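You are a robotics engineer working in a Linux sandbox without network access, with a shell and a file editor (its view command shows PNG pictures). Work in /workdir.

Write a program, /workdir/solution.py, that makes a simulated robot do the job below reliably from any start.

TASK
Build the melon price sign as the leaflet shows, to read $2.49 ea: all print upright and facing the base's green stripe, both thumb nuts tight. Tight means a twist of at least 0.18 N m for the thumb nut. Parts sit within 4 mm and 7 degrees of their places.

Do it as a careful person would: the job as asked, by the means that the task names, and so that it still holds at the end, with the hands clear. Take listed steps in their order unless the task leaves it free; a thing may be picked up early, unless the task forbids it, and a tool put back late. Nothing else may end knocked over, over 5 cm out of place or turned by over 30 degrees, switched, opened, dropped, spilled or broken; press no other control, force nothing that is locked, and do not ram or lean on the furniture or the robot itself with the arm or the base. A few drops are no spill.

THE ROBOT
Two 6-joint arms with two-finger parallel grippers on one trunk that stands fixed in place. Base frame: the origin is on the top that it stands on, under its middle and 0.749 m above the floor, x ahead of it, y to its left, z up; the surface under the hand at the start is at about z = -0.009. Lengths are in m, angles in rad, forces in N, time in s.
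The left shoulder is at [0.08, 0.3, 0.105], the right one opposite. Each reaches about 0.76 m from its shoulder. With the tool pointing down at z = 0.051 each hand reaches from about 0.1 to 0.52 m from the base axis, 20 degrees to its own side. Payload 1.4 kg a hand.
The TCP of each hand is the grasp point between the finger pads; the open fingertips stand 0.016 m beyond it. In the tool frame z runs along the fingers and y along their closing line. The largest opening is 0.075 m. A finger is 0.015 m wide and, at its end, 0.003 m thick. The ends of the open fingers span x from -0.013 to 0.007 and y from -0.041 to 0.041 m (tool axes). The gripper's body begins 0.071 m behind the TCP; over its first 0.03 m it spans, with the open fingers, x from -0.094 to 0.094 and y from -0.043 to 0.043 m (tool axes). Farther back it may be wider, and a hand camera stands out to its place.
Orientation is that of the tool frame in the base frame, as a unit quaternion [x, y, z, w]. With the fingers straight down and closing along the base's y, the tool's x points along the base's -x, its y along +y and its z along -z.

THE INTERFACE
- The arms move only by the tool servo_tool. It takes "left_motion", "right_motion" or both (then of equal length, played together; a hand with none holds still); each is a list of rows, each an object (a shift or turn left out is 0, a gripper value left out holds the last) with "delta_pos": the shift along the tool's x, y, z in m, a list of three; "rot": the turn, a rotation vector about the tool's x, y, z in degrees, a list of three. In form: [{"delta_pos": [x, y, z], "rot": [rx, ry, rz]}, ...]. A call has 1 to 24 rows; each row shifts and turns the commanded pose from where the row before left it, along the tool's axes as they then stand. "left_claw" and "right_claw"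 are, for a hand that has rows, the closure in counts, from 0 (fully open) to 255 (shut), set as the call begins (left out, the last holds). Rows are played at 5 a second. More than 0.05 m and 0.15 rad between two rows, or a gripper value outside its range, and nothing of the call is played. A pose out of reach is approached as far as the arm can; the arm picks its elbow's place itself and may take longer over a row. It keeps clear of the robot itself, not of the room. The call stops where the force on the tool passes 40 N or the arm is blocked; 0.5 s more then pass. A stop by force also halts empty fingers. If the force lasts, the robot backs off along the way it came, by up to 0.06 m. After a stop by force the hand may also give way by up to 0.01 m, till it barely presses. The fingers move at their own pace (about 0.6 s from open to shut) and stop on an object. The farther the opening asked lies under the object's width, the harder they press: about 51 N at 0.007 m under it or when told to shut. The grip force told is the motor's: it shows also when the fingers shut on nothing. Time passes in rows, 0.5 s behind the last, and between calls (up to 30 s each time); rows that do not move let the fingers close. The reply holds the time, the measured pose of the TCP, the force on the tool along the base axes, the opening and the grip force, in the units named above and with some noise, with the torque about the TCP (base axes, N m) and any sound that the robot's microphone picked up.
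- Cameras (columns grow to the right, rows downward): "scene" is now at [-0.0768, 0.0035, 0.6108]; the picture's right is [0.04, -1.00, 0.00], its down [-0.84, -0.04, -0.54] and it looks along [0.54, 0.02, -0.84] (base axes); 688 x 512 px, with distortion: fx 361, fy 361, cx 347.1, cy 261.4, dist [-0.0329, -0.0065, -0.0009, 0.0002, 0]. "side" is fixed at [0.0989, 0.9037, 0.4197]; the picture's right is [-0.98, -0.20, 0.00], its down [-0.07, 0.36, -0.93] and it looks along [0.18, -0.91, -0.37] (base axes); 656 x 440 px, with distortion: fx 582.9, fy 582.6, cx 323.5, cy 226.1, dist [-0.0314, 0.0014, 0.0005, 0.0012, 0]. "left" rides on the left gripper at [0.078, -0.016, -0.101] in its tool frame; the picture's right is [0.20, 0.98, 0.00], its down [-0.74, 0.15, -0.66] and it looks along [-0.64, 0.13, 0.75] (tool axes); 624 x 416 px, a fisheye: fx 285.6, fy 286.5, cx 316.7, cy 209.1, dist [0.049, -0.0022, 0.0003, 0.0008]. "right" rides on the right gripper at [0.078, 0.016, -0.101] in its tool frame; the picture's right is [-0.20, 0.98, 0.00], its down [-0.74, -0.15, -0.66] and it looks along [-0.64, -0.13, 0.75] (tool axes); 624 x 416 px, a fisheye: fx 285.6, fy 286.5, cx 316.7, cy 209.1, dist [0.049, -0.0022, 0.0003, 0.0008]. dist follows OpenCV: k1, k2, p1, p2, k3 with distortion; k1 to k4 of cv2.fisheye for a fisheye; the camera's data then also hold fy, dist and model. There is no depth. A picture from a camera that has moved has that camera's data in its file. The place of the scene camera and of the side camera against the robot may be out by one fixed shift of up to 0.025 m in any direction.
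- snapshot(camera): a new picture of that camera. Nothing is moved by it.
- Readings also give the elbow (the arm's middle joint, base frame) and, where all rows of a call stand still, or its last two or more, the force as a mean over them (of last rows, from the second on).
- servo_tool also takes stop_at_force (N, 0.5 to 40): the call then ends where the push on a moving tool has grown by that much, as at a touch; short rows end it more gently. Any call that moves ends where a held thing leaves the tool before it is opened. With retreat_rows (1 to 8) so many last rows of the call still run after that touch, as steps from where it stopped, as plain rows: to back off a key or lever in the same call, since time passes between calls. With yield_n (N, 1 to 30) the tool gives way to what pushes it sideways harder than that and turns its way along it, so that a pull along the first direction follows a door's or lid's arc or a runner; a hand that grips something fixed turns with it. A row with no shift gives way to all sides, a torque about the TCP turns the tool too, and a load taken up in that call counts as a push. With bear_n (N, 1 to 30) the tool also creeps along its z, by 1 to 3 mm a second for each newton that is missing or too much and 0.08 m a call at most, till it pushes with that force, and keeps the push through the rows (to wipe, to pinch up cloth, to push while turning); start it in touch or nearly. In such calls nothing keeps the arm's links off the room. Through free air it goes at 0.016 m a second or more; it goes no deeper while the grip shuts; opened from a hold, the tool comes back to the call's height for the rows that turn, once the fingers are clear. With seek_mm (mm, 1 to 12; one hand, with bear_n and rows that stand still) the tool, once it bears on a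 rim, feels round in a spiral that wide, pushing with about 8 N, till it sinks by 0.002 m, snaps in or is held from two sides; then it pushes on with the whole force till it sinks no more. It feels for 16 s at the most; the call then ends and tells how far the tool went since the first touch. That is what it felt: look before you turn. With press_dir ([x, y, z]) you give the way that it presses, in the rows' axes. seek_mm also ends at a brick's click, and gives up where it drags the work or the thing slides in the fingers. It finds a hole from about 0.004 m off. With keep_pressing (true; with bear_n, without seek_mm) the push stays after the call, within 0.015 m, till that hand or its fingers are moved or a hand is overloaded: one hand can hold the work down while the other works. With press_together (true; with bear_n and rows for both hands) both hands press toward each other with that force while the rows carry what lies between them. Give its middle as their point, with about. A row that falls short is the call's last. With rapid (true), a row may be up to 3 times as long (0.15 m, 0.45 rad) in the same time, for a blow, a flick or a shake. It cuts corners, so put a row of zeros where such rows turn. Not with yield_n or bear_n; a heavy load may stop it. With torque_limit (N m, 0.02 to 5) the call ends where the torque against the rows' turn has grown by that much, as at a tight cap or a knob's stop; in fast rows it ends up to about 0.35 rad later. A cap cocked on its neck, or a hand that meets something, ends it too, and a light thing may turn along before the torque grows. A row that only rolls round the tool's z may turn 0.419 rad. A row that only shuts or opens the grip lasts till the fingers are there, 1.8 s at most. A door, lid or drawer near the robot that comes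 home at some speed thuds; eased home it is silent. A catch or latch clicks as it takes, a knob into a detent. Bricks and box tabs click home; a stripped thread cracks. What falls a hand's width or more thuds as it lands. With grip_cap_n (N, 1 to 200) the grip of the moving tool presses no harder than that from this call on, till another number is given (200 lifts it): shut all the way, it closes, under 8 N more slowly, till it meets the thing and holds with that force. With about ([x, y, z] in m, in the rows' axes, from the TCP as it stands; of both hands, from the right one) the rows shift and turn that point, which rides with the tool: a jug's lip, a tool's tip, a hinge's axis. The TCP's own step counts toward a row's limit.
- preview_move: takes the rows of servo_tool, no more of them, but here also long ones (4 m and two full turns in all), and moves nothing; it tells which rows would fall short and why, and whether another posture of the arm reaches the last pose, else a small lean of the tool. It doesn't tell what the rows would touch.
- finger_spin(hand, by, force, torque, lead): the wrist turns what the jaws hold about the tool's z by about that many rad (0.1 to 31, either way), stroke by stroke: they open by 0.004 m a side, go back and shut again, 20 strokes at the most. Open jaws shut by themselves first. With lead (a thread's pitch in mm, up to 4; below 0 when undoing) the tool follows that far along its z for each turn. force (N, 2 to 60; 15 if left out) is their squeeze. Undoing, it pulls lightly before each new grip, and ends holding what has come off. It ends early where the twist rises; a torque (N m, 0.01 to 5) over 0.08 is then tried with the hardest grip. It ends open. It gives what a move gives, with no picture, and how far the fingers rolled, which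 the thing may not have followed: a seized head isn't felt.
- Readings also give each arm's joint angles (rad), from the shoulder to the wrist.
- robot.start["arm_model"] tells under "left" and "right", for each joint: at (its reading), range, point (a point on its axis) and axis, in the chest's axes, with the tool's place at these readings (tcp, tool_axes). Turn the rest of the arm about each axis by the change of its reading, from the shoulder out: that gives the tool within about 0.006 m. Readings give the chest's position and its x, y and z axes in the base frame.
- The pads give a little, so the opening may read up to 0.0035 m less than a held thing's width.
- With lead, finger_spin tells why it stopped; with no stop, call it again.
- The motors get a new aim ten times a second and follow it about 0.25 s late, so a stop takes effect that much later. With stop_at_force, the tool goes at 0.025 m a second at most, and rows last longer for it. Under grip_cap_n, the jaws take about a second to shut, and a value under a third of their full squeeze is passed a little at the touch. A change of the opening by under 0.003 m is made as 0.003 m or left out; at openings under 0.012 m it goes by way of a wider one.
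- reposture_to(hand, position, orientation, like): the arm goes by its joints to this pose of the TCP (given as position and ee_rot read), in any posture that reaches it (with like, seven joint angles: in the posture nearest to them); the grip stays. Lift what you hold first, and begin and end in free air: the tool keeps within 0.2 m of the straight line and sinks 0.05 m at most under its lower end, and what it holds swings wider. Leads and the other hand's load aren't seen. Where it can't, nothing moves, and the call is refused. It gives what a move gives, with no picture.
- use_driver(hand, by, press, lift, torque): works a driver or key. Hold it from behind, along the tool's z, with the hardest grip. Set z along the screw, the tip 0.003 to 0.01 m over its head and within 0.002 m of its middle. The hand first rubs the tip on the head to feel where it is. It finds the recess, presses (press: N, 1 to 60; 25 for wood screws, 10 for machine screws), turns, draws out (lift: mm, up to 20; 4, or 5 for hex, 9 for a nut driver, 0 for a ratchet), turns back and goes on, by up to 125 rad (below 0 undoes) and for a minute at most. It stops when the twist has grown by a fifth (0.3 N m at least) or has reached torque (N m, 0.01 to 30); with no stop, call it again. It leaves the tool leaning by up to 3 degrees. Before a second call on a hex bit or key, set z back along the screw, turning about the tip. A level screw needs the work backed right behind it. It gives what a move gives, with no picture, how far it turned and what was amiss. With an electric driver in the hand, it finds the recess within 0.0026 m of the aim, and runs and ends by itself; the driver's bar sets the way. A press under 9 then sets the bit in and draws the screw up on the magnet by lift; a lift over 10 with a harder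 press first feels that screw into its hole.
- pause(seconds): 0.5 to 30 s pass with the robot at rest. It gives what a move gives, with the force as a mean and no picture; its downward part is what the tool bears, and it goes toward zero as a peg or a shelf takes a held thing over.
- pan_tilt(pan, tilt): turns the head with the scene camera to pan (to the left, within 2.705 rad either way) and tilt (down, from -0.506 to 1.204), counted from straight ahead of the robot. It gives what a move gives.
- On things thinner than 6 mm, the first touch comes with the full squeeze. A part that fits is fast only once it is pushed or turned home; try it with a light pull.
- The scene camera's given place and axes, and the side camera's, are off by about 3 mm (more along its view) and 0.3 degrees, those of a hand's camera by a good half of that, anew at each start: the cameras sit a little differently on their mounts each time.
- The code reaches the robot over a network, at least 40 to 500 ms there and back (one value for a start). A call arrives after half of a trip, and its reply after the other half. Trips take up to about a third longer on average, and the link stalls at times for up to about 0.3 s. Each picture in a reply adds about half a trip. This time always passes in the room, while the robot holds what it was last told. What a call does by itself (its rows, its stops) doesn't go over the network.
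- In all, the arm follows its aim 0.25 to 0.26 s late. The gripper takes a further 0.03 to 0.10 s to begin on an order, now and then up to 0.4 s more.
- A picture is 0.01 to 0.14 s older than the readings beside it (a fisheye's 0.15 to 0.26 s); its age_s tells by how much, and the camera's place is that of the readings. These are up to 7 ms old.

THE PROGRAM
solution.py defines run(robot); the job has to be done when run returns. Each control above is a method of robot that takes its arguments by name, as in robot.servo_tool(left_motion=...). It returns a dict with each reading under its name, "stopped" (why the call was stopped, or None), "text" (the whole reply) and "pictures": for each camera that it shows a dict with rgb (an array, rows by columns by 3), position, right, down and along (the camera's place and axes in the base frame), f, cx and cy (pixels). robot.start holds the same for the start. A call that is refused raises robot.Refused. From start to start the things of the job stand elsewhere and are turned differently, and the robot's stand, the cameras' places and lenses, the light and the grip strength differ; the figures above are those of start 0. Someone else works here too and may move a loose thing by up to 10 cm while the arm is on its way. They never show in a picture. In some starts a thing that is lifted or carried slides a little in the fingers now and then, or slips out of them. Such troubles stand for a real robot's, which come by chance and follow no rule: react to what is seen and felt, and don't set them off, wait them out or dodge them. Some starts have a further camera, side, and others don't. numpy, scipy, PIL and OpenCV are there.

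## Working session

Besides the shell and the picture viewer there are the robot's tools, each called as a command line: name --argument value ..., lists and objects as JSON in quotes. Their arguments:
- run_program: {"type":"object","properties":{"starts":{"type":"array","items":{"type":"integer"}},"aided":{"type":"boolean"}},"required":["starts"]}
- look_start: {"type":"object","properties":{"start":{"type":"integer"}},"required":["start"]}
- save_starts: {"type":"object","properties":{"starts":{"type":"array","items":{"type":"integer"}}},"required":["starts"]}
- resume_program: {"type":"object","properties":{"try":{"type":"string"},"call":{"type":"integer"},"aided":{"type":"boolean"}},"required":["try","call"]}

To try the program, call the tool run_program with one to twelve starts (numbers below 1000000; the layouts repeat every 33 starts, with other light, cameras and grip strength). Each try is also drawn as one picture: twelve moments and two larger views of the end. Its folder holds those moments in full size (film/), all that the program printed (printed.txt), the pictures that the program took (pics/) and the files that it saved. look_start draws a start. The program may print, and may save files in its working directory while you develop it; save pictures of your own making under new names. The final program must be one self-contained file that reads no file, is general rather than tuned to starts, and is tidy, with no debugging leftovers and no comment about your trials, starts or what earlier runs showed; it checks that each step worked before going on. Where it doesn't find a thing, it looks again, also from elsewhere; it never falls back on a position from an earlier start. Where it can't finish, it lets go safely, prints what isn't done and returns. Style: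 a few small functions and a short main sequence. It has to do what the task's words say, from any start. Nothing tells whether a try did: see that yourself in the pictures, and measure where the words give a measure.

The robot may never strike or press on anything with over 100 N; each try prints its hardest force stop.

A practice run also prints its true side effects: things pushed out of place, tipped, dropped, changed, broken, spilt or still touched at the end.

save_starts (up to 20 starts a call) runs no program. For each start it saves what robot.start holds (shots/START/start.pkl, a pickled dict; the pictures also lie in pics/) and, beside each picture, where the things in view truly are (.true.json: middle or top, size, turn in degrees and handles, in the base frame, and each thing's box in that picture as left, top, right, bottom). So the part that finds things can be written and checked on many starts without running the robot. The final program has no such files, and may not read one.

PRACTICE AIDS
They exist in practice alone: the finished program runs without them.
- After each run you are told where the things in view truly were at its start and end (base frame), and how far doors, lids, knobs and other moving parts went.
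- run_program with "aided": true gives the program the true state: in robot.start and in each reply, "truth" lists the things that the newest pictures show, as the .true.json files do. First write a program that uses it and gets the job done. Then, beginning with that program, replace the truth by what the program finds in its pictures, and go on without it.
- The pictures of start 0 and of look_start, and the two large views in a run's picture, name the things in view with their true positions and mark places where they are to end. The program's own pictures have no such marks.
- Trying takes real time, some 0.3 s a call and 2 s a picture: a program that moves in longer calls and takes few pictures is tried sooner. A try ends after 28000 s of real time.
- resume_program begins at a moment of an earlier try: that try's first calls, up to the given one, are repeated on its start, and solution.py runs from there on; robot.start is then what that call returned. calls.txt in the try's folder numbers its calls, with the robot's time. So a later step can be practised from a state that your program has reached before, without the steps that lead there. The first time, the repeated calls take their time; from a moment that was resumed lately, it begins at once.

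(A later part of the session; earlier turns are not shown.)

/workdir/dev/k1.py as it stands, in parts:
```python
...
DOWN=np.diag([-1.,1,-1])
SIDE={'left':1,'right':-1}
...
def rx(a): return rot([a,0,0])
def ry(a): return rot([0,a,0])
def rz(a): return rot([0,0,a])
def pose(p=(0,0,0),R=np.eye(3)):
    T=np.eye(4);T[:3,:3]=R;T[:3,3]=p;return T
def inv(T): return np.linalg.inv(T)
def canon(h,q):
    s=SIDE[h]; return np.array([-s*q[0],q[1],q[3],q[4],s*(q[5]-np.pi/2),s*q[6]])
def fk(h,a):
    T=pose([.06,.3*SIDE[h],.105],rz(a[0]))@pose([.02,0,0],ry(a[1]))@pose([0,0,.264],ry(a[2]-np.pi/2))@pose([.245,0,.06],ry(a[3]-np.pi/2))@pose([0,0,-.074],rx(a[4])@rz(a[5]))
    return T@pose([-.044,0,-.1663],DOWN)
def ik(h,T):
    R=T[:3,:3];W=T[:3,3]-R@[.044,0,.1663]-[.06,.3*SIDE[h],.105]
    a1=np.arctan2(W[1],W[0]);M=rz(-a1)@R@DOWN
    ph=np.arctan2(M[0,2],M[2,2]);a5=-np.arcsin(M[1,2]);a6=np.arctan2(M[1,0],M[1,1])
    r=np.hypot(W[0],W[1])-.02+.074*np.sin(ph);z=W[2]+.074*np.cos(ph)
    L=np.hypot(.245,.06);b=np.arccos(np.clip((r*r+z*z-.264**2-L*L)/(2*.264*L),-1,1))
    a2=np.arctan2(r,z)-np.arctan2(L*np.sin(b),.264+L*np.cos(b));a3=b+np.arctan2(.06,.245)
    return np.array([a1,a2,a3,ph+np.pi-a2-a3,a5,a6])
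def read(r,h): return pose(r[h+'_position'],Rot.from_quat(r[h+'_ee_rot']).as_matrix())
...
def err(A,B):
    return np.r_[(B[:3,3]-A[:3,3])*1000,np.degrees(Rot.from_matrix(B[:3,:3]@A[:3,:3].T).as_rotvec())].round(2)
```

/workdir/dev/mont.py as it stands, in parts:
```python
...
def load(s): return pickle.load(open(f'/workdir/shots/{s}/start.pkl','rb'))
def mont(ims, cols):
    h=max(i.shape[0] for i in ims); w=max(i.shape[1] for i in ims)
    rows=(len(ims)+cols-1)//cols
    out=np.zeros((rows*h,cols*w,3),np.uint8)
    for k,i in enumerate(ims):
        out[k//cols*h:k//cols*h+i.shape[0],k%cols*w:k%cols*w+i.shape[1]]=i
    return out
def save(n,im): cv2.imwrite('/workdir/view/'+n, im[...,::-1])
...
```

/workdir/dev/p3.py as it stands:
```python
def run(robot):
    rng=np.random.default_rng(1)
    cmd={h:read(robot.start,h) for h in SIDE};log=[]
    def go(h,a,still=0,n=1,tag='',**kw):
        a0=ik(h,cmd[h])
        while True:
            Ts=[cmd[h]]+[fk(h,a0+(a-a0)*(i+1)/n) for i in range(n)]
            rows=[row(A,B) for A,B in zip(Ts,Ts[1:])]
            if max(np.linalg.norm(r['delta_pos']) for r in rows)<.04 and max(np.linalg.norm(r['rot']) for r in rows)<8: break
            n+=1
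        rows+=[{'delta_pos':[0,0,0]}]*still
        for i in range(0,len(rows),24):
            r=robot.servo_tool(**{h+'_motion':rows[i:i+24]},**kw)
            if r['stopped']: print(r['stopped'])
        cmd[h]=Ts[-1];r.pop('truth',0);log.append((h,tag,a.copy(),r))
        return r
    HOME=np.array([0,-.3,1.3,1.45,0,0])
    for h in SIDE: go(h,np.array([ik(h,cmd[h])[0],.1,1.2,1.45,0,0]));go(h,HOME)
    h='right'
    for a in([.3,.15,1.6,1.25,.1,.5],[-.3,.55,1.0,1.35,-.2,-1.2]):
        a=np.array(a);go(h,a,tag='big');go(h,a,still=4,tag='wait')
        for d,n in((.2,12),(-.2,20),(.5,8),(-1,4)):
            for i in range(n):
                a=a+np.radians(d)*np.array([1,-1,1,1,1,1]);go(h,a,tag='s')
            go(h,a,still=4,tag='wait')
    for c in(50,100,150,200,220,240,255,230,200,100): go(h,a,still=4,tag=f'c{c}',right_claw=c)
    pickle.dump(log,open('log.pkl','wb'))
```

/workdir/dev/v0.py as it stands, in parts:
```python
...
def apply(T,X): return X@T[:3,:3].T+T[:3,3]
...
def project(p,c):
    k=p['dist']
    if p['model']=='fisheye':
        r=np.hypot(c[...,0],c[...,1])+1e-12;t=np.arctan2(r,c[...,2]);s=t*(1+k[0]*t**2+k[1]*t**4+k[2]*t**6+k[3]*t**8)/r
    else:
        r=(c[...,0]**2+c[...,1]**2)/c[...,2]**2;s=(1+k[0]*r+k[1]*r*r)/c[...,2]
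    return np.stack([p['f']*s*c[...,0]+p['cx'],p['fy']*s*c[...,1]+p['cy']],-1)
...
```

```bash
cd /workdir/dev; cat >> v0.py <<'E'
def chain(h,a):
    T=[pose([.06,.3*SIDE[h],.064],rz(a[0]))]
    for D in(pose([.02,0,.041],ry(a[1])),pose([0,0,.264],ry(a[2]-np.pi/2)),pose([.245,0,.06],ry(a[3]-np.pi/2)),pose([0,0,-.074],rx(a[4])),pose([0,0,-.035],rz(a[5])),pose([-.044,0,-.1313],DOWN)): T.append(T[-1]@D)
    return T
def jtau(h,r):
    T=chain(h,canon(h,r[h+'_joint angles']));F=np.array(r[h+'_contact_force']);M=np.array(r[h+'_wrist_torque'])
    return -np.array([(M+np.cross(T[-1][:3,3]-t[:3,3],F))@t[:3,k] for t,k in zip(T,[2,1,1,1,0,2])])
E
cat > fr.py <<'E'
from v0 import *
L=pickle.load(open(sorted(glob.glob('/workdir/runs/*_start8/log.pkl'))[-1],'rb'))[4:]
f=lambda v:' '.join('%4d'%x for x in v)
X=[];Y=[]
for i,(h,tag,a,r) in enumerate(L[:100]):
    q=canon(h,r[h+'_joint angles']);X.append(a-q);Y.append(jtau(h,r))
    if i>80 or 50<=i<65:print('%4s'%tag,f(np.degrees(a-q)*100),'|',f(jtau(h,r)*100),'|',err(fk(h,a),read(r,h))[:3])
X=np.array(X);Y=np.array(Y)
for j in range(6): print(j,np.polyfit(X[:,j],Y[:,j],1),np.corrcoef(X[:,j],Y[:,j])[0,1])
print(L[1][3]['text'][-400:])
E
python3 fr.py
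```

```text
 big  -28   80  -51   17  -16  -63 |    9 -137 -184 -118    8  -24 | [-1.4   2.93  3.28]
wait  -28   80  -51   17  -16  -63 |   -4  -88 -142 -105    1  -21 | [-1.4   2.93  3.18]
   s   -8   60  -31   37   -7  -37 |  -12  -57 -103  -80   -4  -13 | [-0.09  0.9   2.65]
   s    0   40  -11   34   12   -5 |    5   27    1  -14    0   -3 | [ 0.73 -0.52  2.41]
   s    8   20    8   37   26   14 |   -7   34   37   21    0    3 | [ 0.97 -2.23  1.87]
   s   22    0   16   16   35   22 |   20  -17  -40  -32   10   -3 | [ 0.73 -2.53  0.83]
   s    8  -19   -3   36   43   25 |    4   27   67   60    7    8 | [ 1.3  -2.83 -1.12]
   s   22  -39   16   34   52   22 |   45  -45  -31   -3   22    0 | [ 1.58 -3.91 -1.77]
   s   19  -59   36   13   72   36 |   35  -31  -43  -28   15   -1 | [ 1.68 -3.88 -2.42]
   s   22  -79   51   22   52   33 |   21  -44  -58  -33   11   -1 | [ 2.69 -3.75 -3.27]
   s   19  -99   71  -14   66   36 |   -2   68  145  121   -5   24 | [ 1.72 -4.1  -3.63]
   s   33 -119   79    5   46   45 |    8   28  100   98    0   17 | [ 3.16 -4.24 -4.19]
   s   19  -76   19   -3   66   42 |   37   69  228  215   12   40 | [ 0.51 -3.88 -4.35]
   s   22  -96   50  -17   52   45 |  -12  -64 -127  -98   -1   -8 | [ 0.98 -3.7  -5.22]
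wait   10  -96   50  -35   46   33 |   -7  -27  -12    8    0    8 | [ 0.48 -2.7  -5.12]
   s  -19   42  -19  -25  -18  -42 |   31  -45 -127 -118   10  -26 | [-1.62  2.72  1.8 ]
   s  -28   62  -39  -16  -38  -56 |   -1  -82 -204 -183    0  -35 | [-1.34  4.    2.22]
   s  -31   71  -59    3  -47  -48 |  -13   55   75   46   -6    0 | [-1.55  3.89  2.83]
   s  -16   62  -51  -16  -38  -56 |  -25   16    3   -8   -9   -7 | [-2.23  3.19  2.24]
wait  -16   62  -51  -16  -38  -56 |   -3   31  -71 -107   -5  -19 | [-2.23  3.19  2.04]
   s   -1   12   21  -35    5   -6 |   18 -134 -237 -185    8  -32 | [-1.24  0.21  0.86]
   s    8  -37   60   14   32   31 |   13   27   69   64    7   10 | [ 2.26 -3.13  0.46]
   s   12  -87   98  -15   71   64 |   29    7   31   34   14    8 | [ 2.65 -3.6  -2.05]
   s   22 -125  131  -23   52   74 |   15  120  243  206    2   38 | [ 3.33 -4.52 -3.09]
   s   32 -107   67    4   22   32 |   77  -28    1   24   32    6 | [ 2.71 -3.68 -4.54]
   s    2 -111   48   13   72   65 |  -17   95  261  237   -7   48 | [ 3.08 -3.08 -5.02]
   s   29  -58  -27   52   76   52 |   28   -8  -14   -6   14    1 | [ 1.24 -4.82 -5.31]
   s   22  -50  -29   85   52   22 |   42   19  121  128   13   29 | [ 2.28 -4.   -4.42]
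wait   22  -50  -29   85   52   22 |   29   34  113  106    5   19 | [ 2.28 -4.1  -4.52]
   s  -20   43  -89   -3  -13  -54 |  -37 -135 -197 -135  -13  -21 | [-3.02  2.42 -1.22]
   s  -11   91  -91  -34  -44  -45 |   -1  -93 -177 -141    0  -29 | [-4.37  3.48  1.91]
   s  -31   82  -88  -37  -35  -37 |   -1 -122 -249 -210   -1  -39 | [-4.14  4.97  1.16]
   s  -16   91  -68  -16  -55  -45 |  -15   30   35   17  -12   -1 | [-2.93  4.09  2.84]
wait  -11   91  -68  -16  -55  -56 |    8  -48  -67  -48    1   -8 | [-2.93  3.59  2.74]
0 [25.7909 -0.0068] 0.4768504520641136
1 [-25.9005  -0.2068] -0.5246757731807161
2 [86.4251 -0.1874] 0.6067366019592171
3 [64.2968 -0.0837] 0.5114269699513642
4 [ 8.6094 -0.0048] 0.5749777273081289
5 [ 7.6439 -0.015 ] 0.37234085420601837
ght_mean force: [0.02, -0.38, 1.21]
right_wrist_torque: [-0.06, 0.02, -0.02]
right_grip_width: 0.0751
right_finger_force: 0.0
right_joint angles: [0.297, 0.148, 0.0, 1.587, 1.258, 1.478, -0.49]
right_elbow: [0.1159, -0.2831, 0.3659]
right joints allow a turn about the tool's z of: [2.618, -1.571]
chest position: [-0.0001, 0.0, 0.1051]
chest axes: [[1.0, 0.0, 0.0], [0.0, 1.0, 0.0], [0.0, 0.0, 1.0]]
```

```bash
cd /workdir; python3 - <<'E'
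s=open('dev/p3.py').read()
s=s[:s.index("    h='right'")]+'''
    h='right';W=np.radians([.22,.55,.45,.3,.45,.42])
    def meas(r):
        q=canon(h,r[h+'_joint angles']);T=fk(h,q);T[:3,3]=r[h+'_position'];return T
    f=lambda v:' '.join('%5.1f'%x for x in v)
    out=open('o.txt','w')
    for trial in range(24):
        mode=trial%4
        tgt=np.array([rng.uniform(-.3,.3),rng.uniform(0,.3),rng.uniform(1.15,1.5),rng.uniform(1.1,1.45),rng.uniform(-.2,.2),rng.uniform(-1,1)]);G=fk(h,tgt)
        a=tgt.copy();r=go(h,a);E=[]
        for it in range(10):
            T=meas(r);q=ik(h,T);e=tgt-q;E.append(err(G,T))
            if mode==1: a=a+.8*e
            if mode in(2,3):
                lag=a-q;s=np.sign(e);big=abs(e)>np.radians([.05,.07,.1,.12,.1,.12])
                lag=np.where(big,s*np.maximum(s*lag,.7*W)+.8*e,lag*(.5 if mode==2 else 1))
                a=q+lag
            r=go(h,a,tag=f'm{mode}')
        E=np.array(E)
        print(mode,f(np.linalg.norm(E[:,:3],axis=1)),'|',f(np.linalg.norm(E[:,3:],axis=1)),file=out)
    out.close()
    pickle.dump(log,open('log.pkl','wb'))
'''
open('dev/p4.py','w').write(s)
E
cat dev/k1.py dev/p4.py > solution.py
```

```text
(no output)
```

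run_program --starts '[20]' --aided true

```text
start 20: the program ran to its end; ended at 237 s after 268 calls; force stops 0; side effects: none; picture: runs/007_start20/film.png
truly, at the start (base frame, m): sign base middle [0.293, -0.047, 0.005], turned -104.0 degrees; nine tile middle [0.196, 0.352, 0.033], turned -77.0 degrees; dollar tile middle [0.208, 0.299, 0.033], turned -77.0 degrees; two tile middle [0.232, 0.194, 0.033], turned -77.0 degrees; each tile middle [0.276, 0.315, 0.065], turned -77.0 degrees; four tile middle [0.288, 0.262, 0.065], turned -77.0 degrees; grooved post middle [0.445, 0.318, 0.081], turned -88.0 degrees; grooved post middle [0.447, 0.258, 0.081], turned -88.0 degrees; origin strip middle [0.449, -0.247, 0.002], turned 104.0 degrees; name panel middle [0.259, -0.404, 0.021], turned -108.0 degrees; cross bar middle [0.364, -0.41, -0.001], turned -95.0 degrees; melon topper middle [0.451, 0.106, 0.03], turned -88.0 degrees; star topper middle [0.449, 0.188, 0.042], turned -88.0 degrees; thumb nut middle [0.158, 0.043, 0.001], turned -63.0 degrees; thumb nut middle [0.149, -0.102, 0.001], turned -176.0 degrees; three tile middle [0.3, 0.209, 0.065], turned -77.0 degrees
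truly, at the end (base frame, m): sign base middle [0.293, -0.047, 0.005], turned -104.0 degrees; nine tile middle [0.196, 0.352, 0.033], turned -77.0 degrees; dollar tile middle [0.208, 0.299, 0.033], turned -77.0 degrees; two tile middle [0.232, 0.194, 0.033], turned -77.0 degrees; each tile middle [0.276, 0.315, 0.065], turned -77.0 degrees; four tile middle [0.288, 0.262, 0.065], turned -77.0 degrees; grooved post middle [0.445, 0.318, 0.081], turned -88.0 degrees; grooved post middle [0.447, 0.258, 0.081], turned -88.0 degrees; origin strip middle [0.449, -0.247, 0.002], turned 104.0 degrees; name panel middle [0.259, -0.404, 0.021], turned -108.0 degrees; cross bar middle [0.364, -0.41, -0.001], turned -95.0 degrees; melon topper middle [0.451, 0.106, 0.03], turned -88.0 degrees; star topper middle [0.449, 0.188, 0.042], turned -88.0 degrees; thumb nut middle [0.158, 0.043, 0.001], turned -63.0 degrees; thumb nut middle [0.149, -0.102, 0.001], turned -176.0 degrees; five tile middle [0.265, 0.367, 0.065], turned -77.0 degrees
```

```bash
cd /workdir; sort runs/007*/o.txt
```

```text
0   1.5   1.1   1.1   1.1   1.1   1.1   1.1   1.1   1.1   1.1 |   0.7   0.3   0.3   0.3   0.3   0.3   0.3   0.3   0.3   0.3
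0   3.9   3.9   3.9   3.9   3.9   3.9   3.9   3.9   3.9   3.9 |   0.5   0.5   0.5   0.5   0.5   0.5   0.5   0.5   0.5   0.5
0   5.0   5.0   5.0   5.0   5.0   5.0   5.0   5.0   5.0   5.0 |   0.7   0.7   0.7   0.7   0.7   0.7   0.7   0.7   0.7   0.7
0   5.1   4.8   4.8   4.8   4.8   4.8   4.8   4.8   4.8   4.8 |   0.3   0.3   0.3   0.3   0.3   0.3   0.3   0.3   0.3   0.3
0   5.4   4.4   4.4   4.4   4.4   4.4   4.4   4.4   4.4   4.4 |   1.2   0.8   0.8   0.8   0.8   0.8   0.8   0.8   0.8   0.8
0   8.5   8.5   8.5   8.5   8.5   8.5   8.5   8.5   8.5   8.5 |   2.2   2.2   2.2   2.2   2.2   2.2   2.2   2.2   2.2   2.2
1   2.8   1.4   2.1   1.8   1.4   1.3   1.2   1.2   1.1   1.0 |   0.4   0.5   0.4   0.3   0.4   0.4   0.1   0.1   0.1   0.2
1   3.4   1.5   1.5   2.8   3.6   3.6   0.9   0.9   0.7   0.4 |   0.8   0.3   0.1   0.5   0.1   0.2   0.1   0.2   0.1   0.1
1   4.7   1.6   0.5   4.1   2.9   3.0   2.6   1.8   1.3   1.1 |   1.2   0.4   0.3   0.9   0.8   0.7   0.6   0.3   0.2   0.3
1   4.8   1.2   0.6   0.5   0.5   0.6   0.5   0.7   0.7   0.7 |   1.2   0.4   0.3   0.1   0.1   0.3   0.2   0.2   0.2   0.2
1   5.4   0.9   1.9   1.9   1.8   1.1   0.9   0.9   0.7   0.7 |   0.5   0.2   0.2   0.4   0.3   0.3   0.3   0.2   0.2   0.2
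1   9.7   0.8   3.1   3.2   3.1   2.0   1.6   1.6   1.5   0.9 |   1.6   0.3   0.6   0.6   0.6   0.5   0.2   0.2   0.2   0.2
2   0.7   0.4   1.1   0.8   0.8   0.6   0.6   1.3   1.5   1.5 |   0.7   0.1   0.4   0.3   0.2   0.1   0.3   0.1   0.3   0.3
2   2.0   1.1   0.5   0.5   0.3   0.6   1.1   0.7   1.4   0.4 |   0.9   0.1   0.1   0.2   0.1   0.2   0.3   0.1   0.2   0.2
2   4.4   1.2   1.1   1.1   0.9   0.8   0.8   0.8   0.8   0.6 |   0.6   0.4   0.3   0.2   0.2   0.2   0.2   0.2   0.2   0.2
2   5.7   1.7   2.5   2.0   1.2   1.1   1.1   0.7   0.5   1.3 |   1.8   0.4   0.9   0.5   0.3   0.3   0.3   0.1   0.2   0.2
2   5.8   1.6   0.6   0.5   0.4   0.5   0.6   0.4   0.4   0.6 |   1.5   0.4   0.2   0.2   0.1   0.1   0.1   0.1   0.1   0.1
2   8.8   0.5   1.6   3.2   2.7   0.7   0.6   0.4   0.6   0.6 |   1.7   0.1   0.3   0.4   0.5   0.1   0.2   0.1   0.2   0.2
3   1.6   1.4   0.5   1.1   1.3   0.5   0.4   0.2   0.2   0.2 |   0.8   0.3   0.3   0.2   0.3   0.2   0.1   0.1   0.1   0.1
3   3.5   0.5   0.8   1.7   2.0   1.7   0.8   0.6   0.8   0.8 |   0.5   0.4   0.4   0.3   0.0   0.4   0.2   0.1   0.1   0.1
3   3.5   1.3   0.8   0.5   1.5   1.7   1.6   1.2   1.0   1.2 |   1.1   0.4   0.0   0.3   0.5   0.3   0.3   0.2   0.3   0.1
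3   6.4   1.3   1.4   1.2   1.4   1.2   0.8   1.6   0.9   1.0 |   0.4   0.4   0.1   0.4   0.3   0.2   0.5   0.1   0.1   0.2
3   6.6   1.1   0.8   1.4   1.0   1.4   1.1   2.9   2.4   2.2 |   1.4   0.3   0.1   0.3   0.2   0.2   0.2   0.5   0.3   0.3
3   6.7   0.5   0.6   2.3   0.2   1.1   0.8   0.7   0.8   0.8 |   1.0   0.3   0.2   0.5   0.2   0.3   0.3   0.3   0.2   0.1
```

```bash
cd /workdir/dev; cat > fr.py <<'E'
from v0 import *
L=pickle.load(open(sorted(glob.glob('/workdir/runs/007_start20/log.pkl'))[-1],'rb'))[3:]
f=lambda v:' '.join('%4d'%x for x in v)
def meas(r,h='right'):
        q=canon(h,r[h+'_joint angles']);T=fk(h,q);T[:3,3]=r[h+'_position'];return ik(h,T)
for k in range(24):
    h,tag,a,r=L[1+k*11];p=L[k*11][2]
    print(k,f(np.degrees(a-p)),'|',f(np.degrees(a-meas(r))*100),'|',f(np.degrees(L[11+k*11][2]-meas(L[11+k*11][3]))*100),round(r['time']-L[k*11][3]['time'],1))
for k in(1,5,9):
  for i in range(11):
    h,tag,a,r=L[1+k*11+i];t=L[1+k*11][2];print(f(np.degrees(a-t)*100),'|',f(np.degrees(meas(r)-t)*100))
  print()
E
python3 fr.py
```

```text
0    0   33   -5   -1   -4   -8 |   18  121 -181   50  -28  -26 |   18  107 -159   38  -28  -26 1.8
1   10   -9    8  -18   10   13 |   -3   20  -87    3   79   58 |   29   51  -40   -1  -24  -16 1.6
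2  -17    5   -4    8  -13  -15 |   10   57  -48   22  -60  -72 |  -17  -33  -17   -7    0    1 1.8
3   -4   -8    9   -3    8   66 |  -31  -82   82  -71   49   40 |    9  -40  -47  -26  -19  -25 2.2
4   25    8   -3    0   -7    0 |   36   95 -152   33  -78  -48 |   33   93 -150   32  -77  -45 1.6
5  -15  -10    1   10   10   -6 |  -32  -27  -19   62   46  -40 |    5   31   -2    3  -30  -19 1.2
6  -16    6   -3  -14    0   -7 |   -1   95 -116   10   21  -49 |    3  -77    7  -21   -1  -15 1.4
7   18   -3    7    9   -3  -11 |   21 -115   74   42  -42  -39 |   12  -49  -55   10  -29  -34 1.4
8  -15   10   -2    5   -7    6 |  -31   80  -89   28  -35   34 |  -29   80  -91   31  -35   32 1.1
9    1  -12    3    1   15  -37 |   39  -80   74   13   33  -41 |   -6   45  -62  -23   16    7 1.8
10    2   -1   -3   -2   -1  -22 |   30  -60  -26  -89  -48  -41 |   11   60  -29   -2   -3    5 1.1
11   -2   10    3    4  -15   22 |   13   72    5   18  -60  -15 |  -26   60    9   -2  -17   35 1.6
12   23   -4   -4  -18   12   49 |   14  -80   -7 -114   27   54 |    5  -79   -9 -113   37   52 2.8
13   -2    7    1    4    2  -81 |  -30   57   21   16   25  -30 |    5  -46  -17   -9   -4  -19 2.8
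14    0  -13    3   -1   -8   12 |   27  -23   38  -53  -38   30 |   23   28  -45  -34    0   16 1.3
15   -5    1   -8   -3   -2   11 |  -18   67  -92  -53  -52   29 |   -2  -65   32   20   16   -6 0.9
16  -20    8    0   14    8    0 |    0   30  -31   58   34    6 |    5   29  -47   34   20    0 1.4
17   26    0    8   -7   -2  -26 |    8   34   13  -14  -29  -14 |    9  -57  -49   23    7  -14 1.6
18    4   -6  -10   -5   -6   65 |   15  -36  -84  -42  -32   52 |   -3   29   16  -22    4    0 2.6
19  -10   -2    2    6    9  -35 |    0  -79   93  -10   -5  -53 |  -12  -76   34  -31  -17  -44 1.9
20   -3   12    6    0   -4   -9 |  -31   91  -13    1  -23  -58 |  -26   77  -25   -6  -24  -34 1.4
21  -16  -10   -8   -1   -3   23 |  -45  -56  -95   -7  -18   51 |    0   56  -34   -6   46    4 1.5
22   29    9   10    8    6   39 |    8   96    5   35   38   39 |   15  -63    0    0    0   -1 2.6
23   -9   -4  -14   -5   -8  -89 |  -32  -35  -58  -20  -25  -35 |    0   35   32  -36    4   13 3.4
   0    0    0    0    0    0 |    3  -20   87   -3  -79  -58
  -3   16  -70    2   63   46 |   -7    1   -4   33   30   20
   3   15  -66  -24   39   30 |   -7   -1   -4    2   35   19
   9   17  -62  -25   10   14 |   -1   -3   -2   -5    4    9
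  11   19  -60  -21    7    7 |   -1    2  -11    3    4    9
  12   17  -52  -24    4    0 |    0  -14   12  -19    9   17
  12   29  -62   -8   -3  -14 |   -9   -5    1   -5   19   15
  19   34  -63   -4  -18  -26 |   -3   -9    0   -6    4   10
  22   41  -63    0  -22  -34 |   -1   -9    0   -6    3    9
  23   49  -62    6  -25  -41 |   -2   -7   -2   -5   -1  -15
  25   55  -60   10  -24  -29 |   -3    3  -20   12    0  -13

   0    0    0    0    0    0 |   32   27   19  -62  -46   40
 -25  -21  -15   50   37  -32 |  -19  -11   43  -30   22   -4
 -10  -12  -50   74   19  -28 |  -11  -16   48  -25   12    4
   0    0  -89   94    9  -31 |    2   -9   39   21    6   -9
  -2    8 -121   77    4  -24 |   -7    0  -82   72   10    0
   3    8  -55   18   -4  -24 |   -2  -10  -69   57   10    0
   5   17    0  -27  -12  -25 |   -3   -2  -17   15    9   -3
   8   19   13  -39  -20  -22 |   -5   -6  -12    3    9   -1
  12   24   23  -42  -27  -21 |   12   -1   10  -18   -7   -2
   3   26   15  -27  -21  -19 |   -1   -3   10  -17    4    0
   4   28    7  -13  -25  -19 |   -1   -3   10  -17    4    0

   0    0    0    0    0    0 |  -39   80  -74  -13  -33   41
  31  -64   59   10   26  -33 |   -4  -30   39  -22  -12   -4
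  34  -40   27   29   36  -29 |   14  -23   27   11   -9   -6
  23  -21    5   19   43  -23 |    1  -19   23   13   32   11
  21   -5  -13    8   17  -33 |   11  -13   14   15   18   -9
  12    5  -24   -4    2  -25 |    5  -13   18    0   20    8
   8   15  -39   -4  -13  -32 |    9   -3    8   11   -9  -24
   0   18  -45  -13   -5  -12 |   10   -3    7   11   -9  -14
  -7   22  -52  -23    2   -1 |    2  -11   12    3   -4  -17
  -9   30  -61  -25    6   12 |    2  -11   12    3   -4  -17
 -11   39  -71  -28   10   25 |   -4   -5   -9   -4   -6   18
```

```bash
cd /workdir; python3 - <<'E'
s=open('dev/p3.py').read()
s=s[:s.index("    h='right'")]+'''
    h='right'
    def meas(r):
        q=canon(h,r[h+'_joint angles']);T=fk(h,q);T[:3,3]=r[h+'_position'];return T
    f=lambda v:' '.join('%4.1f'%x for x in v)
    out=open('o.txt','w')
    A=fk(h,np.array([0,.15,1.4,1.25,0,0]));go(h,ik(h,A))
    def seq(name,offs,every=1,**kw):
        E=np.array([err(pose(np.array(o)/1000)@A,meas(go(h,ik(h,pose(np.array(o)/1000)@A),**kw))) for o in offs])[every-1::every]
        print(name,file=out)
        for k in range(3): print('  ','xyz'[k],f(E[:,k]),file=out)
        print('   p',f(E[:,4]),file=out)
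    seq('repeat 20mm',[(0,0,20),(0,0,0)]*8,2)
    seq('tiny',[(0,0,.02),(0,0,0)]*6)
    seq('small',[(0,0,.3),(0,0,0)]*6)
    seq('x ramp .5',[(i*.5,0,0) for i in range(1,31)])
    seq('z ramp -.5',[(15,0,-i*.5) for i in range(1,31)])
    seq('y ramp 1 slow',[(15,i,-15) for i in range(1,16)],n=4)
    seq('repeat 6mm slow',[(0,0,6),(0,0,0)]*6,2,n=6)
    out.close()
'''
open('dev/p4.py','w').write(s)
E
cat dev/k1.py dev/p4.py > solution.py
```

```text
(no output)
```

run_program --starts '[20]' --aided true

```text
start 20: the program ran to its end; ended at 128 s after 132 calls; force stops 0; side effects: none; picture: runs/008_start20/film.png
truly, at the start (base frame, m): sign base middle [0.293, -0.047, 0.005], turned -104.0 degrees; nine tile middle [0.196, 0.352, 0.033], turned -77.0 degrees; dollar tile middle [0.208, 0.299, 0.033], turned -77.0 degrees; two tile middle [0.232, 0.194, 0.033], turned -77.0 degrees; each tile middle [0.276, 0.315, 0.065], turned -77.0 degrees; four tile middle [0.288, 0.262, 0.065], turned -77.0 degrees; grooved post middle [0.445, 0.318, 0.081], turned -88.0 degrees; grooved post middle [0.447, 0.258, 0.081], turned -88.0 degrees; origin strip middle [0.449, -0.247, 0.002], turned 104.0 degrees; name panel middle [0.259, -0.404, 0.021], turned -108.0 degrees; cross bar middle [0.364, -0.41, -0.001], turned -95.0 degrees; melon topper middle [0.451, 0.106, 0.03], turned -88.0 degrees; star topper middle [0.449, 0.188, 0.042], turned -88.0 degrees; thumb nut middle [0.158, 0.043, 0.001], turned -63.0 degrees; thumb nut middle [0.149, -0.102, 0.001], turned -176.0 degrees; three tile middle [0.3, 0.209, 0.065], turned -77.0 degrees
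truly, at the end (base frame, m): sign base middle [0.293, -0.047, 0.005], turned -104.0 degrees; nine tile middle [0.196, 0.352, 0.033], turned -77.0 degrees; dollar tile middle [0.208, 0.299, 0.033], turned -77.0 degrees; two tile middle [0.232, 0.194, 0.033], turned -77.0 degrees; each tile middle [0.276, 0.315, 0.065], turned -77.0 degrees; four tile middle [0.288, 0.262, 0.065], turned -77.0 degrees; grooved post middle [0.445, 0.318, 0.081], turned -88.0 degrees; grooved post middle [0.447, 0.258, 0.081], turned -88.0 degrees; origin strip middle [0.449, -0.247, 0.002], turned 104.0 degrees; name panel middle [0.259, -0.404, 0.021], turned -108.0 degrees; cross bar middle [0.364, -0.41, -0.001], turned -95.0 degrees; melon topper middle [0.451, 0.106, 0.03], turned -88.0 degrees; star topper middle [0.449, 0.188, 0.042], turned -88.0 degrees; thumb nut middle [0.158, 0.043, 0.001], turned -63.0 degrees; thumb nut middle [0.149, -0.102, 0.001], turned -176.0 degrees; panel holder middle [0.235, -0.397, 0.0], turned -108.0 degrees
```

```bash
cd /workdir; cat runs/008*/o.txt
```

```text
repeat 20mm
   x  0.2 -0.3  0.0  0.7  0.8  0.9  1.0  0.6
   y  0.4  0.6  0.6  0.6  0.1  0.6  0.2 -0.3
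   z -1.7 -2.5 -1.1 -0.5 -2.2 -0.5 -0.1 -3.0
   p  0.5  0.7  0.6  0.5  0.8  0.6  0.6  0.7
tiny
   x  0.5  0.5  0.5  0.5  0.5  0.5  0.5  0.5  0.5  0.5  0.5  0.5
   y -0.2 -0.2 -0.2 -0.2 -0.2 -0.2 -0.2 -0.2 -0.2 -0.2 -0.2 -0.2
   z -3.1 -3.1 -3.1 -3.1 -3.1 -3.1 -3.1 -3.1 -3.1 -3.1 -3.1 -3.1
   p  0.7  0.7  0.7  0.7  0.7  0.7  0.7  0.7  0.7  0.7  0.7  0.7
small
   x  0.5  0.5  0.5  0.5  0.5  0.5  0.5  0.5  0.5  0.5  0.5  0.5
   y -0.2 -0.2  0.2  0.2  0.2 -0.4 -0.4 -0.4 -0.7 -0.7 -0.7 -0.7
   z -3.4 -3.1 -3.4 -3.0 -3.3 -2.9 -3.2 -2.9 -3.2 -2.9 -3.2 -2.9
   p  0.7  0.7  0.7  0.7  0.7  0.7  0.7  0.7  0.7  0.7  0.7  0.7
x ramp .5
   x  0.2 -0.3 -0.7 -1.2 -1.7 -2.2 -2.6 -3.1 -3.6 -2.5 -2.9 -3.5 -3.6 -3.0 -2.2 -2.7 -3.1 -2.8 -2.0 -2.5 -1.6 -2.1 -1.3 -1.8 -1.5 -1.4 -0.7 -1.2 -1.5 -1.3
   y -0.5 -0.5 -0.5 -0.5 -0.5 -0.3 -0.9 -0.5 -0.4  0.1 -0.4 -0.4 -0.3 -0.1 -0.1 -0.1  0.1  0.0  0.2  0.2  0.0  0.0  0.0  0.0 -0.6 -0.3 -0.2 -0.2  0.0 -0.4
   z -2.9 -2.9 -2.9 -2.9 -3.0 -3.0 -3.1 -3.0 -3.0 -0.6 -0.6 -0.6 -0.9  0.0 -0.1 -0.1 -0.4 -0.6 -0.4 -0.4 -0.6 -0.6 -0.7 -0.7 -0.5 -0.5 -0.2 -0.3 -1.1 -1.2
   p  0.7  0.7  0.7  0.7  0.7  0.7  0.8  0.7  0.8  0.3  0.3  0.3  0.3  0.1  0.1  0.1  0.1  0.1  0.1  0.1  0.1  0.1 -0.1 -0.1 -0.0 -0.2 -0.1 -0.1 -0.1  0.1
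z ramp -.5
   x -1.3 -1.3 -1.3 -1.3 -1.2 -0.6  0.0  0.0  0.0  0.2  0.2  0.0 -0.2 -0.2 -0.2  0.2  0.0  0.0  0.1  0.1  0.3  0.3  0.1  0.1  0.2  0.1  0.1  0.2  0.3  0.4
   y -0.4 -0.1 -0.4 -0.1 -0.4 -0.4 -0.3 -0.3 -0.3  0.3  0.3 -0.1  0.1  0.1  0.1  0.3  0.1  0.1 -0.5 -0.5 -0.4 -0.4  0.1  0.0  0.0 -0.2 -0.2 -0.2 -0.1 -0.1
   z -0.7 -0.2  0.0  0.5  0.9  1.8  2.2  2.7  3.2  2.0  2.5  1.4 -0.8 -0.3  0.2  0.7 -0.8 -0.3 -0.4  0.1 -0.2  0.3 -1.3 -0.8 -1.1 -2.0 -1.5 -1.2 -2.1 -2.1
   p  0.1 -0.1 -0.1 -0.1  0.1 -0.2 -0.3 -0.3 -0.3 -0.3 -0.3 -0.2  0.2  0.2  0.2 -0.1  0.3  0.2  0.1  0.1  0.2  0.2  0.3  0.3  0.3  0.5  0.5  0.3  0.5  0.5
y ramp 1 slow
   x  0.7  0.7  0.2  0.0  0.3  0.3  0.4 -0.1  0.2  0.2  0.1  0.2  0.0  0.1 -0.1
   y -0.6 -1.2 -1.1 -1.1 -1.0 -1.7 -1.1 -0.5 -0.8 -0.8 -0.7 -0.8 -0.7 -0.8  0.0
   z -2.6 -2.6 -3.0 -3.0 -3.0 -3.0 -3.0 -2.9 -3.0 -3.4 -3.1 -3.5 -3.5 -3.5 -3.4
   p  0.5  0.5  0.5  0.5  0.5  0.5  0.5  0.5  0.5  0.6  0.5  0.6  0.6  0.6  0.6
repeat 6mm slow
   x  1.2  0.5  0.8  0.2  0.4  0.8
   y -0.2  1.0  0.0 -0.2 -0.1  0.2
   z -3.7 -3.6 -2.7 -3.4 -2.3 -2.2
   p  0.7  0.7  0.6  0.6  0.5  0.5
```

```bash
cd /workdir/dev; cat > shape.py <<'E'
from v0 import *
np.set_printoptions(precision=3)
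# orthophotos of toppers / nut / fingers overlay
ims=[]
for name in('star topper','melon topper','thumb nut'):
  best=[]
  for s in(6,8,20,31):
    tr,Lg=pickle.load(open(f'/workdir/runs/005_start{s}/log.pkl','rb'));C,Wd,EX=pickle.load(open(f'ba{s}.pkl','rb'))
    H=[T for n,T in Wd if n=='post holder'][0]
    for l,c in zip(Lg,C):
      p=dict(l['pic']);ex=EX[5*(l['h']=='right'):];p['cx']+=ex[0];p['cy']+=ex[1];p['f']*=1+ex[2];p['fy']*=1+ex[3]
      Ts=[H@pose([.028 if name[0]=='s' else .11,0,.015])] if 'top' in name else [pose(T[:3,3],rz(np.arctan2(*(T[:3,3]-c[:3,3])[1::-1])-np.pi/2))@pose([0,.002,0]) for n,T in Wd if n==name]
      for T in Ts:
        M=inv(c)@T;X=apply(M,np.array([0,0,.02]));d=np.linalg.norm(X);u=project(p,X)
        if not(40<u[0]<580 and 30<u[1]<(150 if 170<u[0]<470 else 330)): continue
        xx,zz=np.meshgrid(np.arange(-40,40,.2)/1000,np.arange(75,-5,-.2)/1000)
        g=project(p,apply(M,np.stack([xx,0*xx-.002,zz],-1))).astype(np.float32)
        best.append(((X@M[:3,1]/d)**(3 if 'nut' in name else 1)/d,cv2.remap(p['rgb'],g[...,0],g[...,1],cv2.INTER_CUBIC)));best.sort(key=lambda x:-x[0]);best=best[:4]
  for _,im in best:
    im=(255*(im/255.)**.7).astype(np.uint8)
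    for k in range(0,400,50): im[::4,k]=(0,0,255);im[(k+25),::4]=(0,0,255)
    ims.append(im)
save('a.png',mont(ims,4))
E
python3 shape.py
```

```text
(no output)
```

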